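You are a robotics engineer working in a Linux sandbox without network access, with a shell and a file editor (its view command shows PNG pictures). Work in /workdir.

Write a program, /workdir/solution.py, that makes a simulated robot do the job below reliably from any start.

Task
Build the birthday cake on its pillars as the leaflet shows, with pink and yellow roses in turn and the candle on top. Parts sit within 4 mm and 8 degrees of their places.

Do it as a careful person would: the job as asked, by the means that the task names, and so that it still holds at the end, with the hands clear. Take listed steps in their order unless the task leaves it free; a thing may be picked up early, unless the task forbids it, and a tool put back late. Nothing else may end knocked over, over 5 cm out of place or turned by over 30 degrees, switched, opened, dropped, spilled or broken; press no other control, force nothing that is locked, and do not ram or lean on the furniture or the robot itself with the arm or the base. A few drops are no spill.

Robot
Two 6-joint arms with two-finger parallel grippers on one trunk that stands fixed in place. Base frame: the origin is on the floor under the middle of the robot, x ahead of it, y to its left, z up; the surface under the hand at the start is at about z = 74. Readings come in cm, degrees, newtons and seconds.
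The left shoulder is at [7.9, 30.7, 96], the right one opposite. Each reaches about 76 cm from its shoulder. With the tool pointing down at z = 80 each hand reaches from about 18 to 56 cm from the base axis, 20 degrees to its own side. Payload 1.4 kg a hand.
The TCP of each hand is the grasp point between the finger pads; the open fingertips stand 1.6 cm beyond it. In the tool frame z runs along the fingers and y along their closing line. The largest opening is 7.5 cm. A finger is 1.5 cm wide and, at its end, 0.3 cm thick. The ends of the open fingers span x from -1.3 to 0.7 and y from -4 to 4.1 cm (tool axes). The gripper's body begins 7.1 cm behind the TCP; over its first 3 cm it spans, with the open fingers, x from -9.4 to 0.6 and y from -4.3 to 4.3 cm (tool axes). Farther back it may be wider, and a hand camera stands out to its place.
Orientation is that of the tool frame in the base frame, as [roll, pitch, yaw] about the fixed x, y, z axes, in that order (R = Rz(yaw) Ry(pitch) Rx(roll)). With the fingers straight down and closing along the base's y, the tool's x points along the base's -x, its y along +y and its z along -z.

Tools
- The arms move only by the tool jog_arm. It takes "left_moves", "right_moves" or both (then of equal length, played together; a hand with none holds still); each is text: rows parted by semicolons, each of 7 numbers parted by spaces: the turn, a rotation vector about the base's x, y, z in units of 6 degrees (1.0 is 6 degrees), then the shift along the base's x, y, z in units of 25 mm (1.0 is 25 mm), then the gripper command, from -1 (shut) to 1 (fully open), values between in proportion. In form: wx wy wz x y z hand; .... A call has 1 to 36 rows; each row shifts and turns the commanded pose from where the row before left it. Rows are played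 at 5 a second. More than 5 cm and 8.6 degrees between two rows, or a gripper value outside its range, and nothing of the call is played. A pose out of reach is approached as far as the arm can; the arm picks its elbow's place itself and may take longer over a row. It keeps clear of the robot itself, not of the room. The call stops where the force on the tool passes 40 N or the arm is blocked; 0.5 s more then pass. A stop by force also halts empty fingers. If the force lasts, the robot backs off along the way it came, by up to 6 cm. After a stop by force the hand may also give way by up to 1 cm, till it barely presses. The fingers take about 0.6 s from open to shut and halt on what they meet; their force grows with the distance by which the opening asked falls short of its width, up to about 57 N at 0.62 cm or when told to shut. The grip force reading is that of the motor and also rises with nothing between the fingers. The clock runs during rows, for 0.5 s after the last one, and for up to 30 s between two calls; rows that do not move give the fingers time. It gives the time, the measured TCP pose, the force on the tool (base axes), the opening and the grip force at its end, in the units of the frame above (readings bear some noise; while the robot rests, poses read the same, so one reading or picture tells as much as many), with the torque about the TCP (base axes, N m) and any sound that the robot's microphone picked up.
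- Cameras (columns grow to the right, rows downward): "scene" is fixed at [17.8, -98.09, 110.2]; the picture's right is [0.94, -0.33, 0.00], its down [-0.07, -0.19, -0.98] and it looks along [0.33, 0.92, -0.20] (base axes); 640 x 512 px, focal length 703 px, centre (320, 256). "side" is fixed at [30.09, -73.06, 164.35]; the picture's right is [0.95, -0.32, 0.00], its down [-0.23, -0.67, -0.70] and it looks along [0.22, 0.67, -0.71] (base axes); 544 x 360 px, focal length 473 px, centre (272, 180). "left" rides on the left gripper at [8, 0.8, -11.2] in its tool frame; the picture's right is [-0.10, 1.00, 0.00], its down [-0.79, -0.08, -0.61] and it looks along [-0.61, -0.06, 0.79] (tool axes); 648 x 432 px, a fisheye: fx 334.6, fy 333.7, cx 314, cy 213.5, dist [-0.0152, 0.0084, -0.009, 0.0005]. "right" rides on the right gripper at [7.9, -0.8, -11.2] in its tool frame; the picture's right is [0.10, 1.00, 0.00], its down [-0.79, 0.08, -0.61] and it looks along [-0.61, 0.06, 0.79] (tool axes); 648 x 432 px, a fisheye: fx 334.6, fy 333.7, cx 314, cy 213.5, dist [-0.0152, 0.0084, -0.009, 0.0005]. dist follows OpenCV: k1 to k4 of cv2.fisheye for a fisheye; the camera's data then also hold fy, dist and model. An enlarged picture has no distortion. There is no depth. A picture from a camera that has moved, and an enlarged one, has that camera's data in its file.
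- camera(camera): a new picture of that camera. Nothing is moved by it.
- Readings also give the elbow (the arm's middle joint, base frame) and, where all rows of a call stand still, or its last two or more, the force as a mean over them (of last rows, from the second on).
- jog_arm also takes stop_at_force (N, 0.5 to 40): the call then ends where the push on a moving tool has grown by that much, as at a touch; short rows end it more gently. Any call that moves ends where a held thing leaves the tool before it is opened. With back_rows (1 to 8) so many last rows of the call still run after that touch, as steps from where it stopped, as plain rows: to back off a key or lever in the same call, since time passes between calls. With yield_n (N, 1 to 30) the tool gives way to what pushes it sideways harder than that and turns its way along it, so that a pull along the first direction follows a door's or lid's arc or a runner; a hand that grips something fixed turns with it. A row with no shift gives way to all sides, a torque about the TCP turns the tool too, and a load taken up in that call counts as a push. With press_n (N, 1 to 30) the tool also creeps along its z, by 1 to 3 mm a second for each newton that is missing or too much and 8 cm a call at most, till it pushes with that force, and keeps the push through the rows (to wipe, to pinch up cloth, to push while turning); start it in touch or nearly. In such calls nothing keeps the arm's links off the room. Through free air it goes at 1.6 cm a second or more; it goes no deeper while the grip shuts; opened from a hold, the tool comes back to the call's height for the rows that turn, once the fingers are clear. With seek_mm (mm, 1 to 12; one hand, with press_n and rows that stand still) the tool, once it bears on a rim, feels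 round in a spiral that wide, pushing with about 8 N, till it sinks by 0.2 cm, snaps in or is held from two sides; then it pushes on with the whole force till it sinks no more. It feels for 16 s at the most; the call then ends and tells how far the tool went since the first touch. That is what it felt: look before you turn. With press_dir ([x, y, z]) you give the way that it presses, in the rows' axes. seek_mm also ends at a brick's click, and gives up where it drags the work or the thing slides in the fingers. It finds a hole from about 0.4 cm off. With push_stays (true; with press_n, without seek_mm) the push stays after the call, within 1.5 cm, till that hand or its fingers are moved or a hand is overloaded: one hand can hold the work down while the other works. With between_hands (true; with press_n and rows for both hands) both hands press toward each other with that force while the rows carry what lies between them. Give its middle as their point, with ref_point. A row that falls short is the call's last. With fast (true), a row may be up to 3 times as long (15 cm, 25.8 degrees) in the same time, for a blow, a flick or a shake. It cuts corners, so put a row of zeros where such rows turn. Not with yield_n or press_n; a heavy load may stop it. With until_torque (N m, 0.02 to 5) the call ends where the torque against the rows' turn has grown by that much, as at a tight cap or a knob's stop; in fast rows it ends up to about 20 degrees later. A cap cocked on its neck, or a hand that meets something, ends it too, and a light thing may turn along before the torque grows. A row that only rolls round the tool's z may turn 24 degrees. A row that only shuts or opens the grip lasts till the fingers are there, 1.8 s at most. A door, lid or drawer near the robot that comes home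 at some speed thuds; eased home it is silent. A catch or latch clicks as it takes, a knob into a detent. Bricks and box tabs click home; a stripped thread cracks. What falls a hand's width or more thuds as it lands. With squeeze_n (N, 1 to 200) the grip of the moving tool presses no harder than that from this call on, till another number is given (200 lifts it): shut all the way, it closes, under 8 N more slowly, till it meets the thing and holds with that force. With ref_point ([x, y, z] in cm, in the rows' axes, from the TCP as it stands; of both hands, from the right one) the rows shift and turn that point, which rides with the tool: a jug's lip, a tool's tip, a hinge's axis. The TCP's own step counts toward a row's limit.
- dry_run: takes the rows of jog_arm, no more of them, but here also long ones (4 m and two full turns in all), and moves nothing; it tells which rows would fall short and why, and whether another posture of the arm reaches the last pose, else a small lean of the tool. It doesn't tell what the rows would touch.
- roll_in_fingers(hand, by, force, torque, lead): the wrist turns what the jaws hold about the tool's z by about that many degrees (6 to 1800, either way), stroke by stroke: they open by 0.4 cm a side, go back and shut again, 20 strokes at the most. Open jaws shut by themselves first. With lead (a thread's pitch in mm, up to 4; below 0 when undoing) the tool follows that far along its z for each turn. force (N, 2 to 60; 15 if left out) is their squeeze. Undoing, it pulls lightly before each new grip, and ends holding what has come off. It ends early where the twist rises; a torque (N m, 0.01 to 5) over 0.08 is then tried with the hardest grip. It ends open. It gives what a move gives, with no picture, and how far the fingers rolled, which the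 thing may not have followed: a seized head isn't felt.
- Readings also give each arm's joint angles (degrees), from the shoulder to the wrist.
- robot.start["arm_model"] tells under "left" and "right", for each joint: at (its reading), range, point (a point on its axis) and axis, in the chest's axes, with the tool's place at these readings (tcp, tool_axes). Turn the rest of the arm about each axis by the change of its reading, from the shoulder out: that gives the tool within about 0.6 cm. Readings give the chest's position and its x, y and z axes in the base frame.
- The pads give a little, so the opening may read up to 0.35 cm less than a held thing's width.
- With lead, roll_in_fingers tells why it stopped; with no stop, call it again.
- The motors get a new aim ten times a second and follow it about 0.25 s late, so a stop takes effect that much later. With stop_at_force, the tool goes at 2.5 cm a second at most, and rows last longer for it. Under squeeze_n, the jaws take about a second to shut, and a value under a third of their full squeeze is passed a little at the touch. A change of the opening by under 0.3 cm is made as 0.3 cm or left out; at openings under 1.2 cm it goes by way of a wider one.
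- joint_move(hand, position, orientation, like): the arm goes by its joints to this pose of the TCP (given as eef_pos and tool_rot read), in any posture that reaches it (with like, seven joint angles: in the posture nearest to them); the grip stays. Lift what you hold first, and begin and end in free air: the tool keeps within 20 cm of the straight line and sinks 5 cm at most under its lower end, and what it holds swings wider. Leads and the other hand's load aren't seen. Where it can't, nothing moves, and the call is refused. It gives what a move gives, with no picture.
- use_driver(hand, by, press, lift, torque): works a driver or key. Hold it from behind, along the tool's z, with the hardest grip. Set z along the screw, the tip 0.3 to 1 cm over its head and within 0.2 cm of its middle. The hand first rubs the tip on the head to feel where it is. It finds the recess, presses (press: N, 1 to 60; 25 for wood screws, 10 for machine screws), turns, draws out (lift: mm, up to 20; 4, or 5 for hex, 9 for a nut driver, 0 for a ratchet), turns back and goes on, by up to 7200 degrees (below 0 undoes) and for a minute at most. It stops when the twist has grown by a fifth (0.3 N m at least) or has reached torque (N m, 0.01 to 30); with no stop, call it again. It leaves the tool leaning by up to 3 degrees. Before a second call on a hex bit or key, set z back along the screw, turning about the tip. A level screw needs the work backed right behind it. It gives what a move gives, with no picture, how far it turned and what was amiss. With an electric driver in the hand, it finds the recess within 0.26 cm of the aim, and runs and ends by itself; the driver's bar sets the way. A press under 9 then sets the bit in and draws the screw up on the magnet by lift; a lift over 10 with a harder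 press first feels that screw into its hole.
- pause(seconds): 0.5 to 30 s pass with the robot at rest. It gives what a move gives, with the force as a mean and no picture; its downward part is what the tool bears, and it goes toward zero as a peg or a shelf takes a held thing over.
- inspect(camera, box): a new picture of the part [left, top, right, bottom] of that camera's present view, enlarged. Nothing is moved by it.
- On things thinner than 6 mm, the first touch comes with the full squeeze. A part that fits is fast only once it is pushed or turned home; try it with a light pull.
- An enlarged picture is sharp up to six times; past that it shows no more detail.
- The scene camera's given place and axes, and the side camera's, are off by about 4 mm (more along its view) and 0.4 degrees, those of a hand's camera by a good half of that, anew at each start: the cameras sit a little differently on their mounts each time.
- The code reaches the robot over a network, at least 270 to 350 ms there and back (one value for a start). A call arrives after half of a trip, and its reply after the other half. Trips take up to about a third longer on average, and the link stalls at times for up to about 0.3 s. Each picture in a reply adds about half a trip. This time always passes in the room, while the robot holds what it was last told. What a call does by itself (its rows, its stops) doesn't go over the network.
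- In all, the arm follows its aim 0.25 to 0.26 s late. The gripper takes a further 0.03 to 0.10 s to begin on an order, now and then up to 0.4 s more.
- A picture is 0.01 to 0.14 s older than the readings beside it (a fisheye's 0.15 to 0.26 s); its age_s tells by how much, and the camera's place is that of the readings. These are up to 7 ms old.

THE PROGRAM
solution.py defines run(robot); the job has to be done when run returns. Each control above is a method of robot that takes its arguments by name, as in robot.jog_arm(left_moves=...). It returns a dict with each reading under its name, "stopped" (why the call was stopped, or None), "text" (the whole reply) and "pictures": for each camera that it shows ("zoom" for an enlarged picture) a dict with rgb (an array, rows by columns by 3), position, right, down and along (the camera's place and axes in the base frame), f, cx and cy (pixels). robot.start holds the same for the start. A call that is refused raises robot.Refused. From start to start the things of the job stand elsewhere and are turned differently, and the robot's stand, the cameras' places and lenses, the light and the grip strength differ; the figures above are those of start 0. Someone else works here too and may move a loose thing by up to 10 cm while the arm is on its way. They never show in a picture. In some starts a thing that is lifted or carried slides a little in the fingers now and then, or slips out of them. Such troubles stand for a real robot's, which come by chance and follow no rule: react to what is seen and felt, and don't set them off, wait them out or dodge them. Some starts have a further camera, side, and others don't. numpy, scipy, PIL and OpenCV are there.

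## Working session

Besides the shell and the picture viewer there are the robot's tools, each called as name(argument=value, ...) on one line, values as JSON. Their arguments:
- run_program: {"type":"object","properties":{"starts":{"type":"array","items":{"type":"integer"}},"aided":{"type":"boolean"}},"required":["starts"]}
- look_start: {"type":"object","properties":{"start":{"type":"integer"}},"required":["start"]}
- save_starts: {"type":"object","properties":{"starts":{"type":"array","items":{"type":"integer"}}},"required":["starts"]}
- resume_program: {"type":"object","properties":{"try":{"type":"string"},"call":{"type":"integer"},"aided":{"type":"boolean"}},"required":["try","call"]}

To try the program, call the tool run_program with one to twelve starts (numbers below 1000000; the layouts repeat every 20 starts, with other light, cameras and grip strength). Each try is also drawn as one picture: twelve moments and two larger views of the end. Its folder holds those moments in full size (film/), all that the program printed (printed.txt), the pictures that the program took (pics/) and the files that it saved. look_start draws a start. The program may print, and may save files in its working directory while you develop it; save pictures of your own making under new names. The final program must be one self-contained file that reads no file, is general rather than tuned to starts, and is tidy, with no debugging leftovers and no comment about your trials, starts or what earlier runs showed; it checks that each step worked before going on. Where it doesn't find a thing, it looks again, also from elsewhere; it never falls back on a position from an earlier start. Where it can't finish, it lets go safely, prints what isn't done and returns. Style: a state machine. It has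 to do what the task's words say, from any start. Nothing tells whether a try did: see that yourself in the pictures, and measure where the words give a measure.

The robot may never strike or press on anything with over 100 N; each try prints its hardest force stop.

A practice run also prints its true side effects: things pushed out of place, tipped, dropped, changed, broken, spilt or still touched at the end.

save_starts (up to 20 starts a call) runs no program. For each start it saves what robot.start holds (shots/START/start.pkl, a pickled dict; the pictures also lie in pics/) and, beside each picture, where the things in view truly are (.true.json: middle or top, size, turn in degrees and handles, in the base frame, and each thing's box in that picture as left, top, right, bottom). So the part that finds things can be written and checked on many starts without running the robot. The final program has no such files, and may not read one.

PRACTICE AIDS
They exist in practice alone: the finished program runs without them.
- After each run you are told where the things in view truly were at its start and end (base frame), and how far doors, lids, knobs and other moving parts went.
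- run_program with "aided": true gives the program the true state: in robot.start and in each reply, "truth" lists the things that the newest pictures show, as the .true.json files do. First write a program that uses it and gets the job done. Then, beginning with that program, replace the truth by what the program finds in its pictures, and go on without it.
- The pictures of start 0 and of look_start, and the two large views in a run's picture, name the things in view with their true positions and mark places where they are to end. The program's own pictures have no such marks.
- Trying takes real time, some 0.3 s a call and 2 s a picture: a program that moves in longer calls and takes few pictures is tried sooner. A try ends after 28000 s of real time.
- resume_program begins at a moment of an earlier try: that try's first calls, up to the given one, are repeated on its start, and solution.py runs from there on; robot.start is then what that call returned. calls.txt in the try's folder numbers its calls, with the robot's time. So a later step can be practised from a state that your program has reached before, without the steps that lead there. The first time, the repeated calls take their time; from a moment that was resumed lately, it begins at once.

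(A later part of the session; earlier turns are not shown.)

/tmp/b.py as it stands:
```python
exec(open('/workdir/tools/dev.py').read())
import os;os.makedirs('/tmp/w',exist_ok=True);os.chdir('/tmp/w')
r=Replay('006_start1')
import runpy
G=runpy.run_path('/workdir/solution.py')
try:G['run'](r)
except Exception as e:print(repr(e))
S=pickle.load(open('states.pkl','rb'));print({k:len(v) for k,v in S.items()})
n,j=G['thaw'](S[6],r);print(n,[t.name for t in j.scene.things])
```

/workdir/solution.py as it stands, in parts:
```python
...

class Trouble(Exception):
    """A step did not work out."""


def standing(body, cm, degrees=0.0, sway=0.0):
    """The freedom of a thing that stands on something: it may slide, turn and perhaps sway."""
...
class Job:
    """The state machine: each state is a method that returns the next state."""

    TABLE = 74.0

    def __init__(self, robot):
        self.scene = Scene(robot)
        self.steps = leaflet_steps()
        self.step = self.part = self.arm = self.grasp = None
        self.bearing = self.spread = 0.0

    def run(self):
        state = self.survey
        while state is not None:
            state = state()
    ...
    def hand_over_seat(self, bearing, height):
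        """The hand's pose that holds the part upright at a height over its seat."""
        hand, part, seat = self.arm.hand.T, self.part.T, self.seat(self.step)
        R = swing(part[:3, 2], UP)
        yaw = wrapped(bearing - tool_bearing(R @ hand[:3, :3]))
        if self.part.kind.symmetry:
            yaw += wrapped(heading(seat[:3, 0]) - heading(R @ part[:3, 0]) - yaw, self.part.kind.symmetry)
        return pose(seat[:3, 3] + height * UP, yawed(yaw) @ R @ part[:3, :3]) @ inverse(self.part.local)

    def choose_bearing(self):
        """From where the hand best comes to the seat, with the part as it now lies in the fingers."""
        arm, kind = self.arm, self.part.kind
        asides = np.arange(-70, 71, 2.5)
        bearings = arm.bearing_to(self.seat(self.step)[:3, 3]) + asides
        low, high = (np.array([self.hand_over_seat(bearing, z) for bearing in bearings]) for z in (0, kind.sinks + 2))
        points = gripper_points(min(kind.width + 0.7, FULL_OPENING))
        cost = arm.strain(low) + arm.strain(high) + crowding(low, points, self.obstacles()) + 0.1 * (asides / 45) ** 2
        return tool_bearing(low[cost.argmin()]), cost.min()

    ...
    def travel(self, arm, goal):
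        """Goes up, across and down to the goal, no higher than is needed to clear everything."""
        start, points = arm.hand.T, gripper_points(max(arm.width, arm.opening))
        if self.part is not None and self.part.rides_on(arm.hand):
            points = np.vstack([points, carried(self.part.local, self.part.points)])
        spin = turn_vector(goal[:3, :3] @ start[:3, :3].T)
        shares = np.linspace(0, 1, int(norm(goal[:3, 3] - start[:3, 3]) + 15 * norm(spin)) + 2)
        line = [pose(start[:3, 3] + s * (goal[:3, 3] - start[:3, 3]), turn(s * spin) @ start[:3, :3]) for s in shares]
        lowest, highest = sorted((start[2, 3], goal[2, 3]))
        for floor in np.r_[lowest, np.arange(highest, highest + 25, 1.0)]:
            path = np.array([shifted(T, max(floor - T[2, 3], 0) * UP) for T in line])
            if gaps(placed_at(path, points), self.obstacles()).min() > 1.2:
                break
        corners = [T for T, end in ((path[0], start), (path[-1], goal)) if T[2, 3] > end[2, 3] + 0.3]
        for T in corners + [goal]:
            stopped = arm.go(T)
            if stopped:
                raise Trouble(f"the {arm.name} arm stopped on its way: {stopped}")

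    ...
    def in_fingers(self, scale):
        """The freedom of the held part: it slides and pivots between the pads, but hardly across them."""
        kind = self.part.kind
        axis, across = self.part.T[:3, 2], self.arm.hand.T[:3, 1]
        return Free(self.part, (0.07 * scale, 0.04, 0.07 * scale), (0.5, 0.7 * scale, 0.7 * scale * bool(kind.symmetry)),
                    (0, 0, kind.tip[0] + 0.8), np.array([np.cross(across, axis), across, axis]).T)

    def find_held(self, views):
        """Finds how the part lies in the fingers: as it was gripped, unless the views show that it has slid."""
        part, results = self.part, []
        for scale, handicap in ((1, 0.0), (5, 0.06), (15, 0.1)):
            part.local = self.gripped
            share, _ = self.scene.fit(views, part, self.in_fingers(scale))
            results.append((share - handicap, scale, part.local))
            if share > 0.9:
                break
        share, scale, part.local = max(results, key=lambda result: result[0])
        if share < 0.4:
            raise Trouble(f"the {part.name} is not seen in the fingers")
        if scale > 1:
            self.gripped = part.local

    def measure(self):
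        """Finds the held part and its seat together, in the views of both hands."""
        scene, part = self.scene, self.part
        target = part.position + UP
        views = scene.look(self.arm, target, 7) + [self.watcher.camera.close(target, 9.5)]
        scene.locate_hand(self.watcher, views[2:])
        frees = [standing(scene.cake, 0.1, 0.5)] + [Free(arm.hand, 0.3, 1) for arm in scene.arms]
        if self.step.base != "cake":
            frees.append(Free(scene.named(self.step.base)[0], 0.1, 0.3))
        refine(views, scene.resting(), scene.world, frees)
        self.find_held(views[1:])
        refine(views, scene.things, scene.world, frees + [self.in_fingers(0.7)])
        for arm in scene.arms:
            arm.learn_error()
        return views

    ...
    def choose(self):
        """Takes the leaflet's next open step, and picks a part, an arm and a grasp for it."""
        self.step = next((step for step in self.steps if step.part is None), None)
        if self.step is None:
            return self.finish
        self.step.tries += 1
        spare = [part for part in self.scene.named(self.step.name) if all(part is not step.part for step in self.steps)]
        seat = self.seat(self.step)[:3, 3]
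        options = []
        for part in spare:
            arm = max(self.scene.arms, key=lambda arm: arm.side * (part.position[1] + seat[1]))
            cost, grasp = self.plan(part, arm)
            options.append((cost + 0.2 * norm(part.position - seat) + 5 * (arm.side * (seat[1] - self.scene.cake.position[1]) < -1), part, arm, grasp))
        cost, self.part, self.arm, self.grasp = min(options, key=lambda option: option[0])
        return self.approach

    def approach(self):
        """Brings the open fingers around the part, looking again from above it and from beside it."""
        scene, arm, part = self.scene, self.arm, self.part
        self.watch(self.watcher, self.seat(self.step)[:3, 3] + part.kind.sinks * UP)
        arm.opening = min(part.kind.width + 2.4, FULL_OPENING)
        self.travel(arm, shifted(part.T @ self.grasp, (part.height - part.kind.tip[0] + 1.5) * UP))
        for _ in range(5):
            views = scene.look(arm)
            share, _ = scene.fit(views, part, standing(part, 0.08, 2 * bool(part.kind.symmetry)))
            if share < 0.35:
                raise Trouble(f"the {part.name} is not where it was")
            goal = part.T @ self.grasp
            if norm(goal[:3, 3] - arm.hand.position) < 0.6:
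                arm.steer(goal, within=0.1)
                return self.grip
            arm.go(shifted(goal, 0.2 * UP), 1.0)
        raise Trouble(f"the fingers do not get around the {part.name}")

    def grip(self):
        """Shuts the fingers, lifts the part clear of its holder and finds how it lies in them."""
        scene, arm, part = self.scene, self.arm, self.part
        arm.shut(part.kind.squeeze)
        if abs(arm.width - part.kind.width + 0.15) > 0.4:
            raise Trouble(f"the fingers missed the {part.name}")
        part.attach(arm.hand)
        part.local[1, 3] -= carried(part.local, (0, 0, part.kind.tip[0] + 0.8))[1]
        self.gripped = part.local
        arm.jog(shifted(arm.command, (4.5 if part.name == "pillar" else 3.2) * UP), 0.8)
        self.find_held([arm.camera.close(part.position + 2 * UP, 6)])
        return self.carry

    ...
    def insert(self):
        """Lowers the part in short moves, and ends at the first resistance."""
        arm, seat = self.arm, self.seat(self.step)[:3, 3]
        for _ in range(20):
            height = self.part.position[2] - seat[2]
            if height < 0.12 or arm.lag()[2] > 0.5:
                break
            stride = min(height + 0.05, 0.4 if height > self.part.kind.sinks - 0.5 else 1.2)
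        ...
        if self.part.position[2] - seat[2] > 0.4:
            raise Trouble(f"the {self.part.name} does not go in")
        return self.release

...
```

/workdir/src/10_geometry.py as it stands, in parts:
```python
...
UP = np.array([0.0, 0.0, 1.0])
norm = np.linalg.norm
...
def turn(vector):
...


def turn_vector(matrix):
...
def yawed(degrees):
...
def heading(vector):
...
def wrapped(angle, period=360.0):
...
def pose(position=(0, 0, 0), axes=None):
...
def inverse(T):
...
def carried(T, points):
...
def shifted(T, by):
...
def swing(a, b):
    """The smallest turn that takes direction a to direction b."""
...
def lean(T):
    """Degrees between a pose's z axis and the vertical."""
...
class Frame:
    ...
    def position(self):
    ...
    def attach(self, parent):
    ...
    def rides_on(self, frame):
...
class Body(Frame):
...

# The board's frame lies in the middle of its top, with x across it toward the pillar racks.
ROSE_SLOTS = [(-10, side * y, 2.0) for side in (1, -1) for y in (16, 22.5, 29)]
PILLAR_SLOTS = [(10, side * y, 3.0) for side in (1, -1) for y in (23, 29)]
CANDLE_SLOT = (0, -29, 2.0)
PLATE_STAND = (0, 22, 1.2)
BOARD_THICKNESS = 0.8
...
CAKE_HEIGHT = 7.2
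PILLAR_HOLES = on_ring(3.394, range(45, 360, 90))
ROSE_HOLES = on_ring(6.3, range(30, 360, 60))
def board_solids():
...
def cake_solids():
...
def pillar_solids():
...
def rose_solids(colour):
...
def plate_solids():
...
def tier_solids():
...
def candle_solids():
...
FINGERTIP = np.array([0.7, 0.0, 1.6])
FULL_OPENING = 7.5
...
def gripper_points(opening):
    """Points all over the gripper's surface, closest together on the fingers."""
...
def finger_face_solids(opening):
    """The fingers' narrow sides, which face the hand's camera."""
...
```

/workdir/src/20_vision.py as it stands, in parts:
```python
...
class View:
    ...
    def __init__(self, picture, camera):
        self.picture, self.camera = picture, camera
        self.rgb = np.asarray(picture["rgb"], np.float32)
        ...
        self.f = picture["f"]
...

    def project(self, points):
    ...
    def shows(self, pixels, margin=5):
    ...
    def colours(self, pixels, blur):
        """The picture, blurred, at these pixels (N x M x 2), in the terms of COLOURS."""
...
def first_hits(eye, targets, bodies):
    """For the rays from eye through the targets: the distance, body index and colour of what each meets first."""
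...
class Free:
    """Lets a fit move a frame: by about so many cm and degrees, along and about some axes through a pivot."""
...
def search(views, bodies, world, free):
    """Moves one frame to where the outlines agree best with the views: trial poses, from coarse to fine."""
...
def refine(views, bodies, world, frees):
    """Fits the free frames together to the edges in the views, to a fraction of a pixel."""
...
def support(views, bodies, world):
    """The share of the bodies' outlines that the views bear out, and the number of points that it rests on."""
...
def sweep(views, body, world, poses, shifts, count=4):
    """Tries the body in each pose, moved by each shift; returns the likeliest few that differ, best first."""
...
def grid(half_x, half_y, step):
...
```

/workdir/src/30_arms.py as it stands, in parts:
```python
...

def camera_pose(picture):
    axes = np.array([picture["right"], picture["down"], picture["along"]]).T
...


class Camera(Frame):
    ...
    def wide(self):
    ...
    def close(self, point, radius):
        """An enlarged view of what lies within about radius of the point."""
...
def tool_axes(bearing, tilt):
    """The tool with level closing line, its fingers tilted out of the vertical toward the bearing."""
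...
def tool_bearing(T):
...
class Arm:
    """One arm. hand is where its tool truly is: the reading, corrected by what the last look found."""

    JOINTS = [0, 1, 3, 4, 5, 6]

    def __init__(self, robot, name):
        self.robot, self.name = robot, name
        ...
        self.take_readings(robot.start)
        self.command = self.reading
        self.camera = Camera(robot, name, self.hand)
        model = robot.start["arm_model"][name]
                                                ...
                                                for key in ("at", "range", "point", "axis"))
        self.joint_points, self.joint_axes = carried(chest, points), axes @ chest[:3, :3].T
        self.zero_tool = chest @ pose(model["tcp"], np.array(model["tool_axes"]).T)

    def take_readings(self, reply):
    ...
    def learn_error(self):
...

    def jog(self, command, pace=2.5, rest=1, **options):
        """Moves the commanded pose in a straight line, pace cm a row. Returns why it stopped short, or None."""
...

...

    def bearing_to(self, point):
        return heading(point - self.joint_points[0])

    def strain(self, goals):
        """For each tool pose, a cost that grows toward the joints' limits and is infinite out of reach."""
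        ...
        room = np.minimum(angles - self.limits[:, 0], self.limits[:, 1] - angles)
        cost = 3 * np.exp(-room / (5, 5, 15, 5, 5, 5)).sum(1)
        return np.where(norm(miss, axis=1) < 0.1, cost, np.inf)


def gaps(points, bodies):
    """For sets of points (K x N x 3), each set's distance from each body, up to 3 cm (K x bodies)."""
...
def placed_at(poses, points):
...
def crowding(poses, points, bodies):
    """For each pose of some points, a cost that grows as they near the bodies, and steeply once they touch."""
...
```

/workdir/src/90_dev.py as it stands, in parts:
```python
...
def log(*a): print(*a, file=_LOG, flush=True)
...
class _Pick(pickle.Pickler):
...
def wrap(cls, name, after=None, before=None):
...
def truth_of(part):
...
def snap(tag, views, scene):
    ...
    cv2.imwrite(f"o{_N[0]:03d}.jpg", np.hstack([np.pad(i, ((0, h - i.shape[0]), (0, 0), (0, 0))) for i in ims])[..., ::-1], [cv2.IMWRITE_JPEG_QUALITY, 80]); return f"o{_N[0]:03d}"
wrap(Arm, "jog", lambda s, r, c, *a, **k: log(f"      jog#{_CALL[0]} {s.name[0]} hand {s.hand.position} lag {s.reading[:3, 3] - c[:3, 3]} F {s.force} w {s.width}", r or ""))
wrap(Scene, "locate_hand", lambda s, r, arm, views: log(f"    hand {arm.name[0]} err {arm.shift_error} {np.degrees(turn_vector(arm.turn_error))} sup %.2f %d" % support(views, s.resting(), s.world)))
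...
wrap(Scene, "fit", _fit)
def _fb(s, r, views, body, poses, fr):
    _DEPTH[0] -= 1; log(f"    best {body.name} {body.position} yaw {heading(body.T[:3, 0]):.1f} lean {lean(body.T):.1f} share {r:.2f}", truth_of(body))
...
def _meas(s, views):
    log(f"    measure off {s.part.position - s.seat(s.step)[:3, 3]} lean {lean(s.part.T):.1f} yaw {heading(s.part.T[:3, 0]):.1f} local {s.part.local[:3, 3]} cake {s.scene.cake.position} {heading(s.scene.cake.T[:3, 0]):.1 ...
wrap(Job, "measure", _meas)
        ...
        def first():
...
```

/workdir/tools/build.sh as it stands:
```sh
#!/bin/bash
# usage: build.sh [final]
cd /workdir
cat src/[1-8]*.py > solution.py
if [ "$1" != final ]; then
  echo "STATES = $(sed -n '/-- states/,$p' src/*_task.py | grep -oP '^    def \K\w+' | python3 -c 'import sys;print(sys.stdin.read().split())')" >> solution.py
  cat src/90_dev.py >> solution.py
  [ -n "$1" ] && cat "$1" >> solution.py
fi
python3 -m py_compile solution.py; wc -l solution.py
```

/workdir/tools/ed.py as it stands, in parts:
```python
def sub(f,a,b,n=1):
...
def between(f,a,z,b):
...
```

```bash
cd /workdir && cp -r src /tmp/src_009 && python3 - <<'E'
exec(open('/workdir/tools/ed.py').read())
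sub('a','''def camera_pose(picture):''','''class Trouble(Exception):
    """Something did not work out."""


def camera_pose(picture):''')
sub('a','''        self.command = self.reading
        self.camera''','''        self.camera''')
sub('a','''    JOINTS = [0, 1, 3, 4, 5, 6]
''','''    JOINTS = [0, 1, 3, 4, 5, 6]
    STRAIGHTEST_ELBOW = 20.0
''')
sub('a','''        self.joint_points, self.joint_axes =''','''        self.limits[2, 0] = self.STRAIGHTEST_ELBOW
        self.joint_points, self.joint_axes =''')
sub('a','(5, 5, 15, 5, 5, 5)','(5, 5, 9, 5, 5, 5)')
between('a','    def jog(','    def bearing_to(','''    def jog(self, shift=(0, 0, 0), pace=2.5, spin=(0, 0, 0), rest=1, **options):
        """Shifts the hand in a straight line, pace cm a row, while turning it by spin (degrees)."""
        count = int(np.clip(np.ceil(max(norm(shift) / pace, norm(spin) / 5)), 1, 36 - rest))
        steps = [np.r_[np.divide(spin, 6), np.divide(shift, 2.5)] / count] * count + [np.zeros(6)] * rest
        grip = 2 * self.opening / FULL_OPENING - 1
        rows = "; ".join(" ".join(f"{v:.5f}" for v in (*step, grip)) for step in steps)
        reply = self.robot.jog_arm(**{self.name + "_moves": rows}, **options)
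        self.take_readings(reply)
        if reply["stopped"]:
            raise Trouble(f"the {self.name} arm stopped: {reply['stopped']}")

    def go(self, goal, pace=2.5, **options):
        """Sends the hand to a true pose. It gets a second try, as the first may only take a push off the joints."""
        for _ in range(2):
            spin = np.degrees(turn_vector(goal[:3, :3] @ self.hand.T[:3, :3].T))
            self.jog(goal[:3, 3] - self.hand.position, pace, spin, **options)
            if norm(self.force) > 10:
                raise Trouble(f"the {self.name} hand met something")
            if norm(goal[:3, 3] - self.hand.position) < 0.8:
                return
        raise Trouble(f"the {self.name} hand did not get to its place")

    def steer(self, goal, within=0.07):
        """Moves a short way to a true pose, and works off what the joints' friction leaves of it."""
        self.go(goal, 0.5)
        for gain in (0.6, 0.4, 0.3, 0.5, 0.3, 0.5):
            miss = goal[:3, 3] - self.hand.position
            if norm(miss * (1, 1, 0.5)) < within or self.bears_down():
                return
            self.jog(gain * miss, rest=0)

    def bears_down(self):
        return self.force[2] > 4

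    def open(self, opening):
        self.opening = min(opening, FULL_OPENING)
        self.jog()

    def shut(self, squeeze):
        self.opening = 0.0
        self.jog(rest=3, squeeze_n=squeeze)

''')
sub('g','''ROSE_SLOTS = [''','''TABLE = 74.0
ROSE_SLOTS = [''')
sub('g','''# The board's frame lies in the middle of its top, with x across it toward the pillar racks.
TABLE = 74.0
''','''TABLE = 74.0

# The board's frame lies in the middle of its top, with x across it toward the pillar racks.
''')
E
cat > src/35_scene.py <<'E'


# ---------------------------------------------------------------- the kit, and where it is

# width: where it is gripped. tip: the fingertips' height over its foot, and how far they reach past its axis.
# symmetry: the turn (degrees) after which it fits again, 0 if round. holders: its places on the board.
# peg: how deep it stands in them.
Kind = namedtuple("Kind", "solids width tip squeeze symmetry holders peg")
KINDS = {
    "top tier": Kind(tier_solids(), 5.6, (1.7, 0.3), 4, 0, [], 0.0),
    "plate": Kind(plate_solids(), 1.2, (0.8, 0.3), 25, 90, [PLATE_STAND], 0.0),
    "pillar": Kind(pillar_solids(), 1.6, (7.1, 0.5), 20, 0, PILLAR_SLOTS, 3.0),
    "pink rose": Kind(rose_solids("rose"), 2.3, (1.95, -0.2), 10, 0, ROSE_SLOTS, 1.6),
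    "yellow rose": Kind(rose_solids("yellow"), 2.3, (1.95, -0.2), 10, 0, ROSE_SLOTS, 1.6),
    "candle": Kind(candle_solids(), 1.2, (2.8, 0.4), 10, 0, [CANDLE_SLOT], 1.4),
}
SEEN = 0.5


class Part(Body):
    def __init__(self, name):
        super().__init__(name, KINDS[name].solids)
        self.kind = KINDS[name]
        self.points = np.vstack([solid.points for solid in self.solids if solid.radius > 0.5])
        self.height = self.points[:, 2].max()
        self.waist = (self.kind.tip[0] + 0.8) * UP


class Step:
    """One part's place: on which body, where its foot goes in that body's frame, and how far it sinks in."""

    def __init__(self, name, base, foot, sinks):
        self.name, self.base, self.foot, self.sinks = name, base, foot, sinks
        self.part = None


def leaflet_steps():
    """The cake's frame faces away from the robot, as in the leaflet's view from above."""
    far_first = sorted(PILLAR_HOLES, key=lambda at: -round(at[0], 2))
    return ([Step("pillar", "cake", (*at, -6.0), 6.0) for at in far_first]
            + [Step("pink rose", "cake", (*at, -1.6), 1.6) for at in ROSE_HOLES[0::2]]
            + [Step("yellow rose", "cake", (*at, -1.6), 1.6) for at in ROSE_HOLES[5::-2]]
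            + [Step("plate", "cake", (0, 0, 4.5), 0.8), Step("top tier", "plate", (0, 0, 0.4), 2.7),
               Step("candle", "top tier", (0, 0, 3.1), 1.4)])


def standing(body, cm, degrees=0.0):
    """The freedom of a thing that stands on something: it may slide and turn."""
    return Free(body, (cm, cm, 0.02), (0, 0, degrees))


class Scene:
    """What is where, as far as the cameras have shown."""

    def __init__(self, robot):
        self.arms = [Arm(robot, "left"), Arm(robot, "right")]
        self.fixed = [Camera(robot, name) for name in ("scene", "side") if name in robot.start["pictures"]]
        self.board, self.cake = Body("board", board_solids()), Body("cake", cake_solids())
        self.things = []

    @property
    def world(self):
        return self.things + [arm.hand for arm in self.arms]

    def named(self, name):
        return [thing for thing in self.things if thing.name == name]

    def resting(self):
        return [thing for thing in self.things if not any(thing.rides_on(arm.hand) for arm in self.arms)]

    def on_board(self, point):
        return self.board.T @ pose(point)

    def base(self, step):
        if not self.named(step.base):
            raise Trouble(f"the {step.base} is not seen")
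        return self.named(step.base)[0]

    def seat(self, step):
        return pose(carried(self.base(step).T, step.foot), self.cake.T[:3, :3])

    def fit(self, views, body, free):
        search(views, [body], self.world, free)
        refine(views, [body], self.world, [free])
        share, count = support(views, [body], self.world)
        return share * min(count / 15, 1)

    def fit_best(self, views, body, poses, freedom):
        """Fits the body from each of the poses and leaves it in the best. Returns the share of it that is seen."""
        results = [(0.0, body.T)]
        for T in poses:
            body.T = T
            results.append((self.fit(views, body, freedom()), body.T))
        share, body.T = max(results, key=lambda result: result[0])
        return share

    def follow(self, views, body, freedom):
        """Fits the body close to where it was, unless it is clearly better seen farther off.

        Returns the share of it that is seen, and whether it has moved.
        """
        start, results = body.local, []
        for scale, handicap in ((1, 0.0), (5, 0.06), (15, 0.1)):
            body.local = start
            share = self.fit(views, body, freedom(scale))
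            results.append((share - handicap, scale, body.local))
            if share > 0.9:
                break
        share, scale, local = max(results, key=lambda result: result[0])
        body.local = local if share > SEEN else start
        return share, scale > 1

    def locate_hand(self, arm, views, landmarks=None):
        """Finds where the hand truly is, from the resting things in its camera's views."""
        landmarks = landmarks or self.resting()
        guess, results = arm.hand.T, []
        for cm, degrees in ((0.3, 1.0), (0.6, 3.0), (1.2, 5.0)):
            arm.hand.T = guess
            free = Free(arm.hand, cm, degrees)
            search(views[:1], landmarks, self.world, free)
            refine(views, landmarks, self.world, [free])
            results.append((support(views, landmarks, self.world)[0], arm.hand.T))
            if results[-1][0] > 0.75:
                break
        share, arm.hand.T = max(results, key=lambda result: result[0])
        if share < 0.35:
            arm.hand.T = guess
            raise Trouble(f"the {arm.name} camera does not show what it should")
        arm.learn_error()

    def look(self, arm, point=None, radius=None):
        """Takes a wide view with the hand's camera, and a close one of a point; locates the hand by them."""
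        views = [arm.camera.wide()] + ([] if point is None else [arm.camera.close(point, radius)])
        self.locate_hand(arm, views)
        return views

    def look_round(self):
        """Takes a wide view with every camera, and places the cameras by the board."""
        views = [camera.wide() for camera in self.fixed + [arm.camera for arm in self.arms]]
        if not self.things:
            self.calibrate(views)
        for arm, view in zip(self.arms, views[-2:]):
            self.locate_hand(arm, [view], [self.board])
        return views

    def find_board(self, view):
        """Seeks the board around the bluest patch of the table within the arms' reach."""
        spots = grid(35, 60, 1.0) + (50, 0, TABLE + BOARD_THICKNESS)
        pixels = view.project(spots)
        warmth = np.where(view.shows(pixels), view.colours(pixels[:, None], 1.5)[:, 0, 1:].sum(1), 10)
        blue = spots[warmth < np.percentile(warmth, 2) + 0.12]
        poses = [pose(blue.mean(0), yawed(yaw)) for yaw in range(0, 360, 6)]
        likely = sweep([view], self.board, [], poses, grid(12, 12, 1.5), 6)
        return self.fit_best([view], self.board, likely, lambda: Free(self.board, (1.5, 1.5, 0.7), (0.3, 0.3, 3))) > SEEN

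    def calibrate(self, views):
        """Finds the board, and how the cameras sit on their mounts: the hands' by the fingers, the others by the board."""
        if not any(self.find_board(view) for view in views):
            raise Trouble("the board is not seen")
        self.board.T = self.cake.T = pose(self.board.position, yawed(heading(self.board.T[:3, 0])))
        self.things = [self.board]
        for arm, view in zip(self.arms, views[-2:]):
            fingers = Body("fingers", finger_face_solids(arm.opening), parent=arm.hand)
            mount = Free(arm.camera, 0.25, 0.2)
            search([arm.camera.first, view], [fingers], [], mount)
            refine([arm.camera.first, view], [fingers], [], [mount])
        frees = [Free(camera, 0.6, 0.5) for camera in self.fixed] + [Free(arm.hand, 0.5, 3) for arm in self.arms]
        for view, free in zip(views, frees):
            search([view], [self.board], self.world, free)
        refine(views, [self.board], self.world, frees + [Free(self.board, 2, (0, 0, 3))])

    def missing(self, views):
        """The loose things that the views should show, but do not."""
        loose = [thing for thing in self.things[1:] if thing.parent is None]
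        seen = [(thing, *support(views, [thing], self.world)) for thing in loose]
        return [thing for thing, share, count in seen if count > 25 and share < 0.35]

    def find_standing(self, views, body, heights, period):
        """Seeks an upright thing all over the board and around it, then its turn. Returns whether it is seen."""
        axes = yawed(heading(body.T[:3, 0]))
        poses = [pose(self.board.position + z * UP, axes) for z in heights]
        likely = sweep(views, body, self.world, poses, grid(24, 42, 1.0))
        if period:
            self.fit_best(views, body, likely, lambda: standing(body, 0.8))
            turned = [pose(body.position, yawed(yaw) @ axes) for yaw in np.arange(-period / 2, period / 2, 3)]
            likely = sweep(views, body, [], turned, np.zeros((1, 3)), 3)
        return self.fit_best(views, body, likely, lambda: standing(body, 0.6, 3 * bool(period))) > SEEN

    def find_cake(self, views):
        known = self.cake in self.things
        if known and self.follow(views, self.cake, lambda scale: standing(self.cake, 0.08 * scale, 0.5 * scale))[0] > 0.65:
            return
        if not self.find_standing(views, self.cake, [CAKE_HEIGHT], 180):
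            raise Trouble("the cake is not seen")
        if not known:
            self.things.append(self.cake)

    def find_part(self, views, name):
        """Seeks one more part of this name: in its holders, or standing free. Returns whether it is found."""
        part = Part(name)
        kind = part.kind
        if kind.peg:
            places = [self.on_board(holder - kind.peg * UP) for holder in kind.holders]
            vacant = [T for T in places if all(norm(T[:3, 3] - thing.position) > 1 for thing in self.things)]
            found = any(self.fit_best(views, part, [T], lambda: standing(part, 0.08)) > SEEN for T in vacant)
        else:
            heights = [holder[2] for holder in kind.holders] + [0, -BOARD_THICKNESS]
            found = self.find_standing(views, part, heights, kind.symmetry)
        if found:
            self.things.append(part)
        return found

    def take_stock(self, views, wanted):
        """Forgets the parts that are no longer where they were, and seeks those of the wanted that are lacking."""
        self.find_cake(views)
        for thing in self.missing(views):
            self.things.remove(thing)
        for name in KINDS:
            while len(self.named(name)) < wanted.count(name) and self.find_part(views, name):
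                pass
E
cat > src/40_task.py <<'E'


# ---------------------------------------------------------------- the job

class Job:
    """The state machine: each state is a method that returns the next state, and any trouble leads to recover."""

    # Where the left hand looks over the table from, the right one opposite: place, inward bearing, tilt.
    LOOKOUTS = [((35, 26, TABLE + 25), 20, 20), ((42, 38, TABLE + 24), 50, 30), ((34, 16, TABLE + 27), -5, 25)]
    TILTS = (35, 40, 45, 50)
    MOST_TROUBLES = 8
    MOST_COST = 8

    def __init__(self, robot):
        self.robot, self.scene, self.steps = robot, Scene(robot), leaflet_steps()
        self.step = self.part = self.arm = None
        self.grasp = self.gripped = self.bearing = None
        self.surveys = self.troubles = self.jams = 0

    def run(self):
        state = self.survey
        while state is not None:
            try:
                state = state()
            except (Trouble, self.robot.Refused) as trouble:
                print(f"{state.__name__}: {trouble}")
                self.troubles += 1
                state = self.recover if self.troubles < self.MOST_TROUBLES + 3 else self.report

    # ------------------------------------------------------------ planning

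    @property
    def watcher(self):
        return next(arm for arm in self.scene.arms if arm is not self.arm)

    @property
    def holding(self):
        return self.part is not None and self.part.rides_on(self.arm.hand)

    @property
    def seat(self):
        return self.scene.seat(self.step)

    def obstacles(self, part=None):
        return [thing for thing in self.scene.resting() if thing is not part]

    def cost(self, arm, part, hands, foot):
        """How awkward each of the hand's poses is for holding the part with its foot there, and rising from there."""
        obstacles = self.obstacles(part)
        tops = [thing.position[2] + thing.height for thing in obstacles
                if isinstance(thing, Part) and norm((thing.position - foot)[:2]) < 8]
        raised = np.array([shifted(hand, (max(tops + [foot[2] + 3]) + 2 - foot[2]) * UP) for hand in hands])
        aside = wrapped(np.array([tool_bearing(hand) for hand in hands]) - arm.bearing_to(foot))
        points = gripper_points(min(part.kind.width + 0.7, FULL_OPENING))
        return arm.strain(hands) + 0.5 * arm.strain(raised) + crowding(hands, points, obstacles) + 0.1 * (aside / 45) ** 2

    def plan(self, part, arm):
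        """The cheapest way for the arm to take the part to the seat: its cost, and the hand in the part's frame."""
        kind, seat = part.kind, self.seat
        asides = np.arange(-70, 71, 5.0)

        def holds(T, bearings, tilt):
            upright = pose(T[:3, 3], swing(UP, T[:3, 2]))
            axes = [tool_axes(bearing, tilt) for bearing in bearings]
            tips = [kind.tip[0] * UP + kind.tip[1] * yawed(bearing)[:, 0] for bearing in bearings]
            hands = np.array([upright @ pose(tip - R @ FINGERTIP, R) for tip, R in zip(tips, axes)])
            return hands, self.cost(arm, part, hands, T[:3, 3])

        options = []
        for tilt in self.TILTS:
            bearings = arm.bearing_to(part.position) + asides
            hands, cost = holds(part.T, bearings, tilt)
            natural = arm.bearing_to(seat[:3, 3])
            if kind.symmetry:
                owed = heading(seat[:3, 0]) - heading(part.T[:3, 0])
                cost = cost + holds(seat, natural + wrapped(bearings + owed - natural, kind.symmetry), tilt)[1]
            else:
                cost = cost + holds(seat, natural + asides, tilt)[1].min()
            options.append((cost.min() + 0.03 * (tilt - self.TILTS[0]), inverse(part.T) @ hands[cost.argmin()]))
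        return min(options, key=lambda option: option[0])

    def hand_over_seat(self, bearing, height):
        """The hand's pose that holds the part upright at a height over its seat."""
        hand, part, seat = self.arm.hand.T, self.part.T, self.seat
        R = swing(part[:3, 2], UP)
        yaw = wrapped(bearing - tool_bearing(R @ hand[:3, :3]))
        if self.part.kind.symmetry:
            yaw += wrapped(heading(seat[:3, 0]) - heading(R @ part[:3, 0]) - yaw, self.part.kind.symmetry)
        return pose(seat[:3, 3] + height * UP, yawed(yaw) @ R @ part[:3, :3]) @ inverse(self.part.local)

    def choose_bearing(self):
        """From where the hand best comes to the seat, with the part as it now lies in the fingers."""
        foot = self.seat[:3, 3]
        hands = np.array([self.hand_over_seat(self.arm.bearing_to(foot) + aside, 0) for aside in np.arange(-70, 71, 2.5)])
        cost = self.cost(self.arm, self.part, hands, foot)
        if cost.min() > self.MOST_COST:
            raise Trouble(f"the {self.part.name} cannot be brought to its place as it is held")
        return tool_bearing(hands[cost.argmin()])

    # ------------------------------------------------------------ moving and measuring

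    def travel(self, arm, goal):
        """Goes up, across and down to the goal, no higher than is needed to clear everything."""
        start, points = arm.hand.T, gripper_points(max(arm.width, arm.opening))
        if self.holding and arm is self.arm:
            points = np.vstack([points, carried(self.part.local, self.part.points)])
        spin = turn_vector(goal[:3, :3] @ start[:3, :3].T)
        shares = np.linspace(0, 1, int(norm(goal[:3, 3] - start[:3, 3]) + 15 * norm(spin)) + 2)
        line = [pose(start[:3, 3] + s * (goal[:3, 3] - start[:3, 3]), turn(s * spin) @ start[:3, :3]) for s in shares]
        lowest, highest = sorted((start[2, 3], goal[2, 3]))
        for floor in np.r_[lowest, np.arange(highest, highest + 25, 0.7)]:
            path = np.array([shifted(T, max(floor - T[2, 3], 0) * UP) for T in line])
            if np.all(gaps(placed_at(path, points), self.obstacles()) > 1.2):
                break
        corners = [T for T, end in ((path[0], start), (path[-1], goal)) if T[2, 3] > end[2, 3] + 0.3]
        for T in corners + [goal]:
            arm.go(T)

    def withdraw(self, lookout):
        """Takes both hands back to a lookout, the working one first."""
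        (x, y, z), inward, tilt = lookout
        for arm in sorted(self.scene.arms, key=lambda arm: arm is not self.arm):
            self.travel(arm, pose((x, arm.side * y, z), tool_axes(-arm.side * inward, tilt)))

    def watch(self, target):
        """Takes the idle hand to where its camera sees a point on the cake well, from that arm's own side."""
        arm, cake = self.watcher, self.scene.cake.position
        height = max(target[2] - cake[2], 0)
        spots = target + grid(0.6, 0.6, 0.6) + 0.5 * UP
        goals, costs = [], []
        for azimuth, aside in itertools.product(range(90, 30, -5), (0, 10, 20)):
            eye = cake - 30 * yawed(-arm.side * azimuth)[:, 0] + (16 + 0.5 * height) * UP
            axes = tool_axes(-arm.side * (azimuth - aside), 40 + 0.8 * height)
            goals.append(pose(eye - axes @ arm.camera.local[:3, 3], axes))
            hidden = np.mean(first_hits(eye, spots, self.obstacles())[0] < norm(spots - eye, axis=1) - 1.5)
            costs.append(2 * hidden + 0.02 * abs(azimuth - 70) + 0.01 * aside)
        goal = goals[np.argmin(costs + arm.strain(np.array(goals)))]
        if norm(goal - arm.hand.T) > 1:
            self.travel(arm, goal)
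        if arm.opening < FULL_OPENING:
            arm.open(FULL_OPENING)

    def in_fingers(self, scale):
        """The freedom of the held part: it slides and pivots between the pads, but hardly across them."""
        part = self.part
        axis, across = part.T[:3, 2], self.arm.hand.T[:3, 1]
        return Free(part, (0.07 * scale, 0.04, 0.07 * scale), (0.5, 0.7 * scale, 0.7 * scale * bool(part.kind.symmetry)),
                    part.waist, np.array([np.cross(across, axis), across, axis]).T)

    def grips_part(self):
        """Whether the fingers stand as far apart as the part is wide, less what it and the pads give."""
        return 0.85 * self.part.kind.width - 0.35 < self.arm.width < self.part.kind.width + 0.25

    def find_held(self, views):
        """Finds how the part lies in the fingers: as it was gripped, unless the views show that it has slid."""
        self.part.local = self.gripped
        share, slid = self.scene.follow(views, self.part, self.in_fingers)
        if share < SEEN:
            raise Trouble(f"the {self.part.name} is not seen in the fingers")
        if slid:
            self.gripped = self.part.local

    def measure(self):
        """Finds the held part and its seat together, in the views of both hands."""
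        scene, target = self.scene, self.part.position + UP
        views = scene.look(self.arm, target, 7) + [self.watcher.camera.close(target, 9.5)]
        scene.locate_hand(self.watcher, views[2:])
        frees = [standing(scene.cake, 0.1, 0.5)] + [Free(arm.hand, 0.3, 1) for arm in scene.arms]
        if isinstance(scene.base(self.step), Part):
            frees.append(Free(scene.base(self.step), 0.1, 0.3))
        refine(views, scene.resting(), scene.world, frees)
        if support(views, [scene.base(self.step)], scene.world)[0] < SEEN:
            raise Trouble(f"the {self.step.base} is not where it was")
        self.find_held(views[1:])
        refine(views, scene.things, scene.world, frees + [self.in_fingers(0.7)])
        for arm in scene.arms:
            arm.learn_error()
        return views

    # ------------------------------------------------------------ states

    def survey(self):
        """Looks over the whole table, from another lookout each time, and takes stock."""
        self.surveys += 1
        self.withdraw(self.LOOKOUTS[(self.surveys - 1) % len(self.LOOKOUTS)])
        views = self.scene.look_round()
        self.scene.take_stock(views, [step.name for step in self.steps])
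        if not self.holding:
            return self.choose
        self.find_held(views + [self.arm.camera.close(self.part.position + 2 * UP, 7)])
        return self.carry

    def choose(self):
        """Takes the leaflet's next open step, and picks a part, an arm and a grasp for it."""
        scene = self.scene
        self.step = next((step for step in self.steps if step.part is None), None)
        if self.step is None:
            return self.finish
        spare = [part for part in scene.named(self.step.name) if part.parent is None]
        if not spare:
            raise Trouble(f"no {self.step.name} is seen")
        seat, options = self.seat[:3, 3], []
        for part, arm in itertools.product(spare, scene.arms):
            if arm.side * (part.position - scene.cake.position)[1] > -8:
                cost, grasp = self.plan(part, arm)
                across = arm.side * (seat - scene.cake.position)[1] < -1
                if cost < self.MOST_COST:
                    options.append((cost + 0.2 * norm(part.position - seat) + 3 * across, part, arm, grasp))
        if not options:
            raise Trouble(f"no {self.step.name} can be reached")
        _, self.part, self.arm, self.grasp = min(options, key=lambda option: option[0])
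        return self.approach

    def approach(self):
        """Brings the open fingers around the part, looking again from above it and from just short of it."""
        scene, arm, part = self.scene, self.arm, self.part
        self.watch(self.seat[:3, 3] + self.step.sinks * UP)
        arm.opening = min(part.kind.width + 2.4, FULL_OPENING)
        self.travel(arm, shifted(part.T @ self.grasp, (part.height - part.kind.tip[0] + 1.5) * UP))
        for height in (0.7, 0):
            views = scene.look(arm)
            share, _ = scene.follow(views, part, lambda scale: standing(part, 0.08 * scale, scale * bool(part.kind.symmetry)))
            if share < SEEN:
                scene.things.remove(part)
                raise Trouble(f"the {part.name} is not where it was")
            for thing in scene.missing(views):
                scene.things.remove(thing)
                raise Trouble(f"the {thing.name} is not where it was")
            if height:
                arm.go(shifted(part.T @ self.grasp, height * UP), 0.8)
        arm.steer(part.T @ self.grasp, within=0.1)
        return self.grip

    def grip(self):
        """Shuts the fingers, lifts the part clear of its holder and finds how it lies in them."""
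        arm, part = self.arm, self.part
        arm.shut(part.kind.squeeze)
        if not self.grips_part():
            raise Trouble(f"the fingers missed the {part.name}")
        part.attach(arm.hand)
        part.local[1, 3] -= carried(part.local, part.waist)[1]
        self.gripped, self.jams = part.local, 0
        arm.jog((part.kind.peg + 1.6) * UP, 0.8)
        self.find_held([arm.camera.close(part.position + 2 * UP, 6)])
        return self.carry

    def carry(self):
        """Takes the part to well above its seat."""
        self.bearing = self.choose_bearing()
        self.watch(self.seat[:3, 3] + self.step.sinks * UP)
        self.travel(self.arm, self.hand_over_seat(self.bearing, self.step.sinks + 1.6))
        return self.align

    def align(self):
        """Steers the part until it hangs upright just over its seat. After jams, it tries a little to one side."""
        aside = 0.15 * (self.jams > 1) * yawed(137 * self.jams)[:, 0]
        for attempt in range(6):
            self.measure()
            off = norm((self.part.position - self.seat[:3, 3] - aside)[:2])
            settled = attempt and off < 0.2 and lean(self.part.T) < 1.2 + 0.3 * attempt
            if off > 0.07 or not settled:
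                self.arm.steer(shifted(self.hand_over_seat(self.bearing, self.step.sinks + 0.4), aside))
            if settled:
                return self.insert
        raise Trouble(f"the {self.part.name} does not settle over its place")

    def insert(self):
        """Lowers the part in short moves. If it meets resistance on the way, lifts it again."""
        arm, seat, sinks = self.arm, self.seat[:3, 3], self.step.sinks
        aim = top = self.part.position[2] - seat[2]
        while True:
            height = self.part.position[2] - seat[2]
            if height < 0.12 or height - aim > 0.6 or arm.bears_down():
                break
            entering = height > sinks - 0.5
            stride = min(height + 0.05, 0.35 if entering else 1.0)
            arm.jog(entering * np.clip(0.5 * (seat - self.part.position), -0.05, 0.05) * (1, 1, 0) - stride * UP, 0.25)
            aim -= stride
        if height < 0.35:
            return self.release
        self.jams += 1
        arm.jog((top + 0.3 - aim) * UP, 0.5)
        if self.jams % 4 == 0:
            raise Trouble(f"the {self.part.name} does not go in")
        return self.align

    def release(self):
        """Opens the fingers just enough, and draws them straight up."""
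        arm, part = self.arm, self.part
        part.attach(None)
        part.T = pose(self.seat[:3, 3], swing(part.T[:3, 2], UP) @ part.T[:3, :3])
        arm.open(part.kind.width + 0.7)
        arm.jog((part.height - part.kind.tip[0] + 1.5) * UP, 0.8)
        return self.check

    def check(self):
        """Measures how the part sits, in the views of both hands."""
        scene, part = self.scene, self.part
        views = scene.look(self.arm) + [self.watcher.camera.close(carried(part.T, part.waist), 9.5)]
        scene.locate_hand(self.watcher, views[1:])
        degrees = np.array([1, 1, bool(part.kind.symmetry)])
        share, _ = scene.follow(views, part, lambda scale: Free(part, 0.08 * scale, 0.8 * scale * degrees, part.waist))
        if share < SEEN:
            scene.things.remove(part)
            raise Trouble(f"the {part.name} is not seen in its place")
        if norm(part.position - self.seat[:3, 3]) > 0.35 or lean(part.T) > 6:
            raise Trouble(f"the {part.name} does not sit well")
        part.attach(scene.base(self.step))
        self.step.part, self.troubles = part, 0
        return self.choose

    def recover(self):
        """Gets the working hand free, with the part if it still holds it, for a fresh look."""
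        arm = self.arm
        if arm is not None:
            arm.jog(rest=3)
            if self.holding and arm.width < 0.3:
                self.scene.things.remove(self.part)
                self.part = None
            if not self.holding and arm.opening == 0:
                arm.open(max(arm.width, KINDS[self.step.name].width) + 1)
        return self.survey if self.troubles < self.MOST_TROUBLES else self.give_up

    def give_up(self):
        """Lays a held part down on the bare table, in front of the board."""
        if self.holding:
            arm, part = self.arm, self.part
            axes = tool_axes(0, 20)
            outermost = np.vstack([carried(part.local, part.points), FINGERTIP])
            spot = carried(self.scene.board.T, (-21, arm.side * 22, 0.3 - BOARD_THICKNESS))
            goal = pose(spot - (outermost @ axes[2]).min() * UP, axes)
            self.travel(arm, shifted(goal, 3 * UP))
            arm.steer(goal, within=0.2)
            part.attach(None)
            arm.open(FULL_OPENING)
        return self.finish

    def finish(self):
        """Takes the hands clear of the cake."""
        self.withdraw(self.LOOKOUTS[0])
        return self.report

    def report(self):
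        undone = [step.name for step in self.steps if step.part is None]
        print("Not placed: " + ", ".join(undone) if undone else "The cake is built.")


def run(robot):
    Job(robot).run()
E
python3 - <<'E'
exec(open('/workdir/tools/ed.py').read())
between('d','wrap(Arm, "jog"','def _fb(','''_jog = Arm.jog
def _jog2(s, shift=(0, 0, 0), *a, **k):
    p = s.hand.position
    try: _jog(s, shift, *a, **k)
    finally: log(f"      jog#{_CALL[0]} {s.name[0]} hand {s.hand.position} miss {s.hand.position - p - shift} F {s.force} w {s.width}")
Arm.jog = _jog2
wrap(Scene, "locate_hand", lambda s, r, arm, views, *a: log(f"    hand {arm.name[0]} err {arm.shift_error} {np.degrees(turn_vector(arm.turn_error))} sup %.2f %d" % support(views, s.resting(), s.world)))
_DEPTH = [0]
wrap(Scene, "follow", lambda s, r, views, body, free: log(f"    follow {body.name} {body.position} lean {lean(body.T):.1f} share {r[0]:.2f}", "MOVED" * r[1], truth_of(body), snap("fit", views, s)))
wrap(Scene, "take_stock", lambda s, r, views, *a: log("    stock", len(s.things), snap("fit", views, s)))
wrap(Job, "plan", lambda s, r, part, arm: log(f"    plan {part.name} {part.position} {arm.name} cost {r[0]:.2f} bearing {tool_bearing(part.T @ r[1]):.0f} tilt {180 - lean(r[1]):.0f}"))
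''')
sub('d','s.seat(s.step)','s.seat')
E
tools/build.sh; sed -i 's/006_start1/009_start2/' /tmp/b.py; python3 /tmp/b.py | tail -2; grep -v "share 0.0" /tmp/w/log.txt | cut -c1-140 | head -32
```

```text
1426 solution.py
KeyError('scene')
{0: 2888, 2: 2897}
SURVEY t=0 call=0 cpu=1
      jog#1 l hand [34.66 25.26 98.34] miss [-0.34 -0.74 -0.66] F [ 1.1  0.  -0.4] w 7.5
      jog#2 l hand [34.66 25.26 98.34] miss [-0.34 -0.74 -0.66] F [ 0.3 -0.3 -0.3] w 7.5
!! TROUBLE the left hand did not get to its place
RECOVER t=5.8 call=2 cpu=1
SURVEY t=5.8 call=2 cpu=1
      jog#3 l hand [34.66 25.26 98.34] miss [ -7.34 -12.74   0.34] F [ 0.3 -0.3 -0.3] w 7.5
Traceback (most recent call last):
  File "/workdir/solution.py", line 1423, in run
    try: job.run()
         ~~~~~~~^^
  File "/workdir/solution.py", line 990, in run
    state = state()
  File "/workdir/solution.py", line 1375, in new
    r = old(self, *a, **k)
  File "/workdir/solution.py", line 1151, in survey
    self.withdraw(self.LOOKOUTS[(self.surveys - 1) % len(self.LOOKOUTS)])
    ~~~~~~~~~~~~~^^^^^^^^^^^^^^^^^^^^^^^^^^^^^^^^^^^^^^^^^^^^^^^^^^^^^^^^
  File "/workdir/solution.py", line 1089, in withdraw
    self.travel(arm, pose((x, arm.side * y, z), tool_axes(-arm.side * inward, tilt)))
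    ~~~~~~~~~~~^^^^^^^^^^^^^^^^^^^^^^^^^^^^^^^^^^^^^^^^^^^^^^^^^^^^^^^^^^^^^^^^^^^^^^
  File "/workdir/solution.py", line 1083, in travel
    arm.go(T)
    ~~~~~~^^^
  File "/workdir/solution.py", line 672, in go
    self.jog(goal[:3, 3] - self.hand.position, pace, spin, **options)
    ~~~~~~~~^^^^^^^^^^^^^^^^^^^^^^^^^^^^^^^^^^^^^^^^^^^^^^^^^^^^^^^^^
  File "/workdir/solution.py", line 1392, in _jog2
    try: _jog(s, shift, *a, **k)
         ~~~~^^^^^^^^^^^^^^^^^^^
  File "/workdir/solution.py", line 663, in jog
    reply = self.robot.jog_arm(**{self.name + "_moves": rows}, **options)Traceback (most recent call last):
  File "/tmp/b.py", line 9, in <module>
    n,j=G['thaw'](S[6],r);print(n,[t.name for t in j.scene.things])
                  ~^^^
KeyError: 6
```

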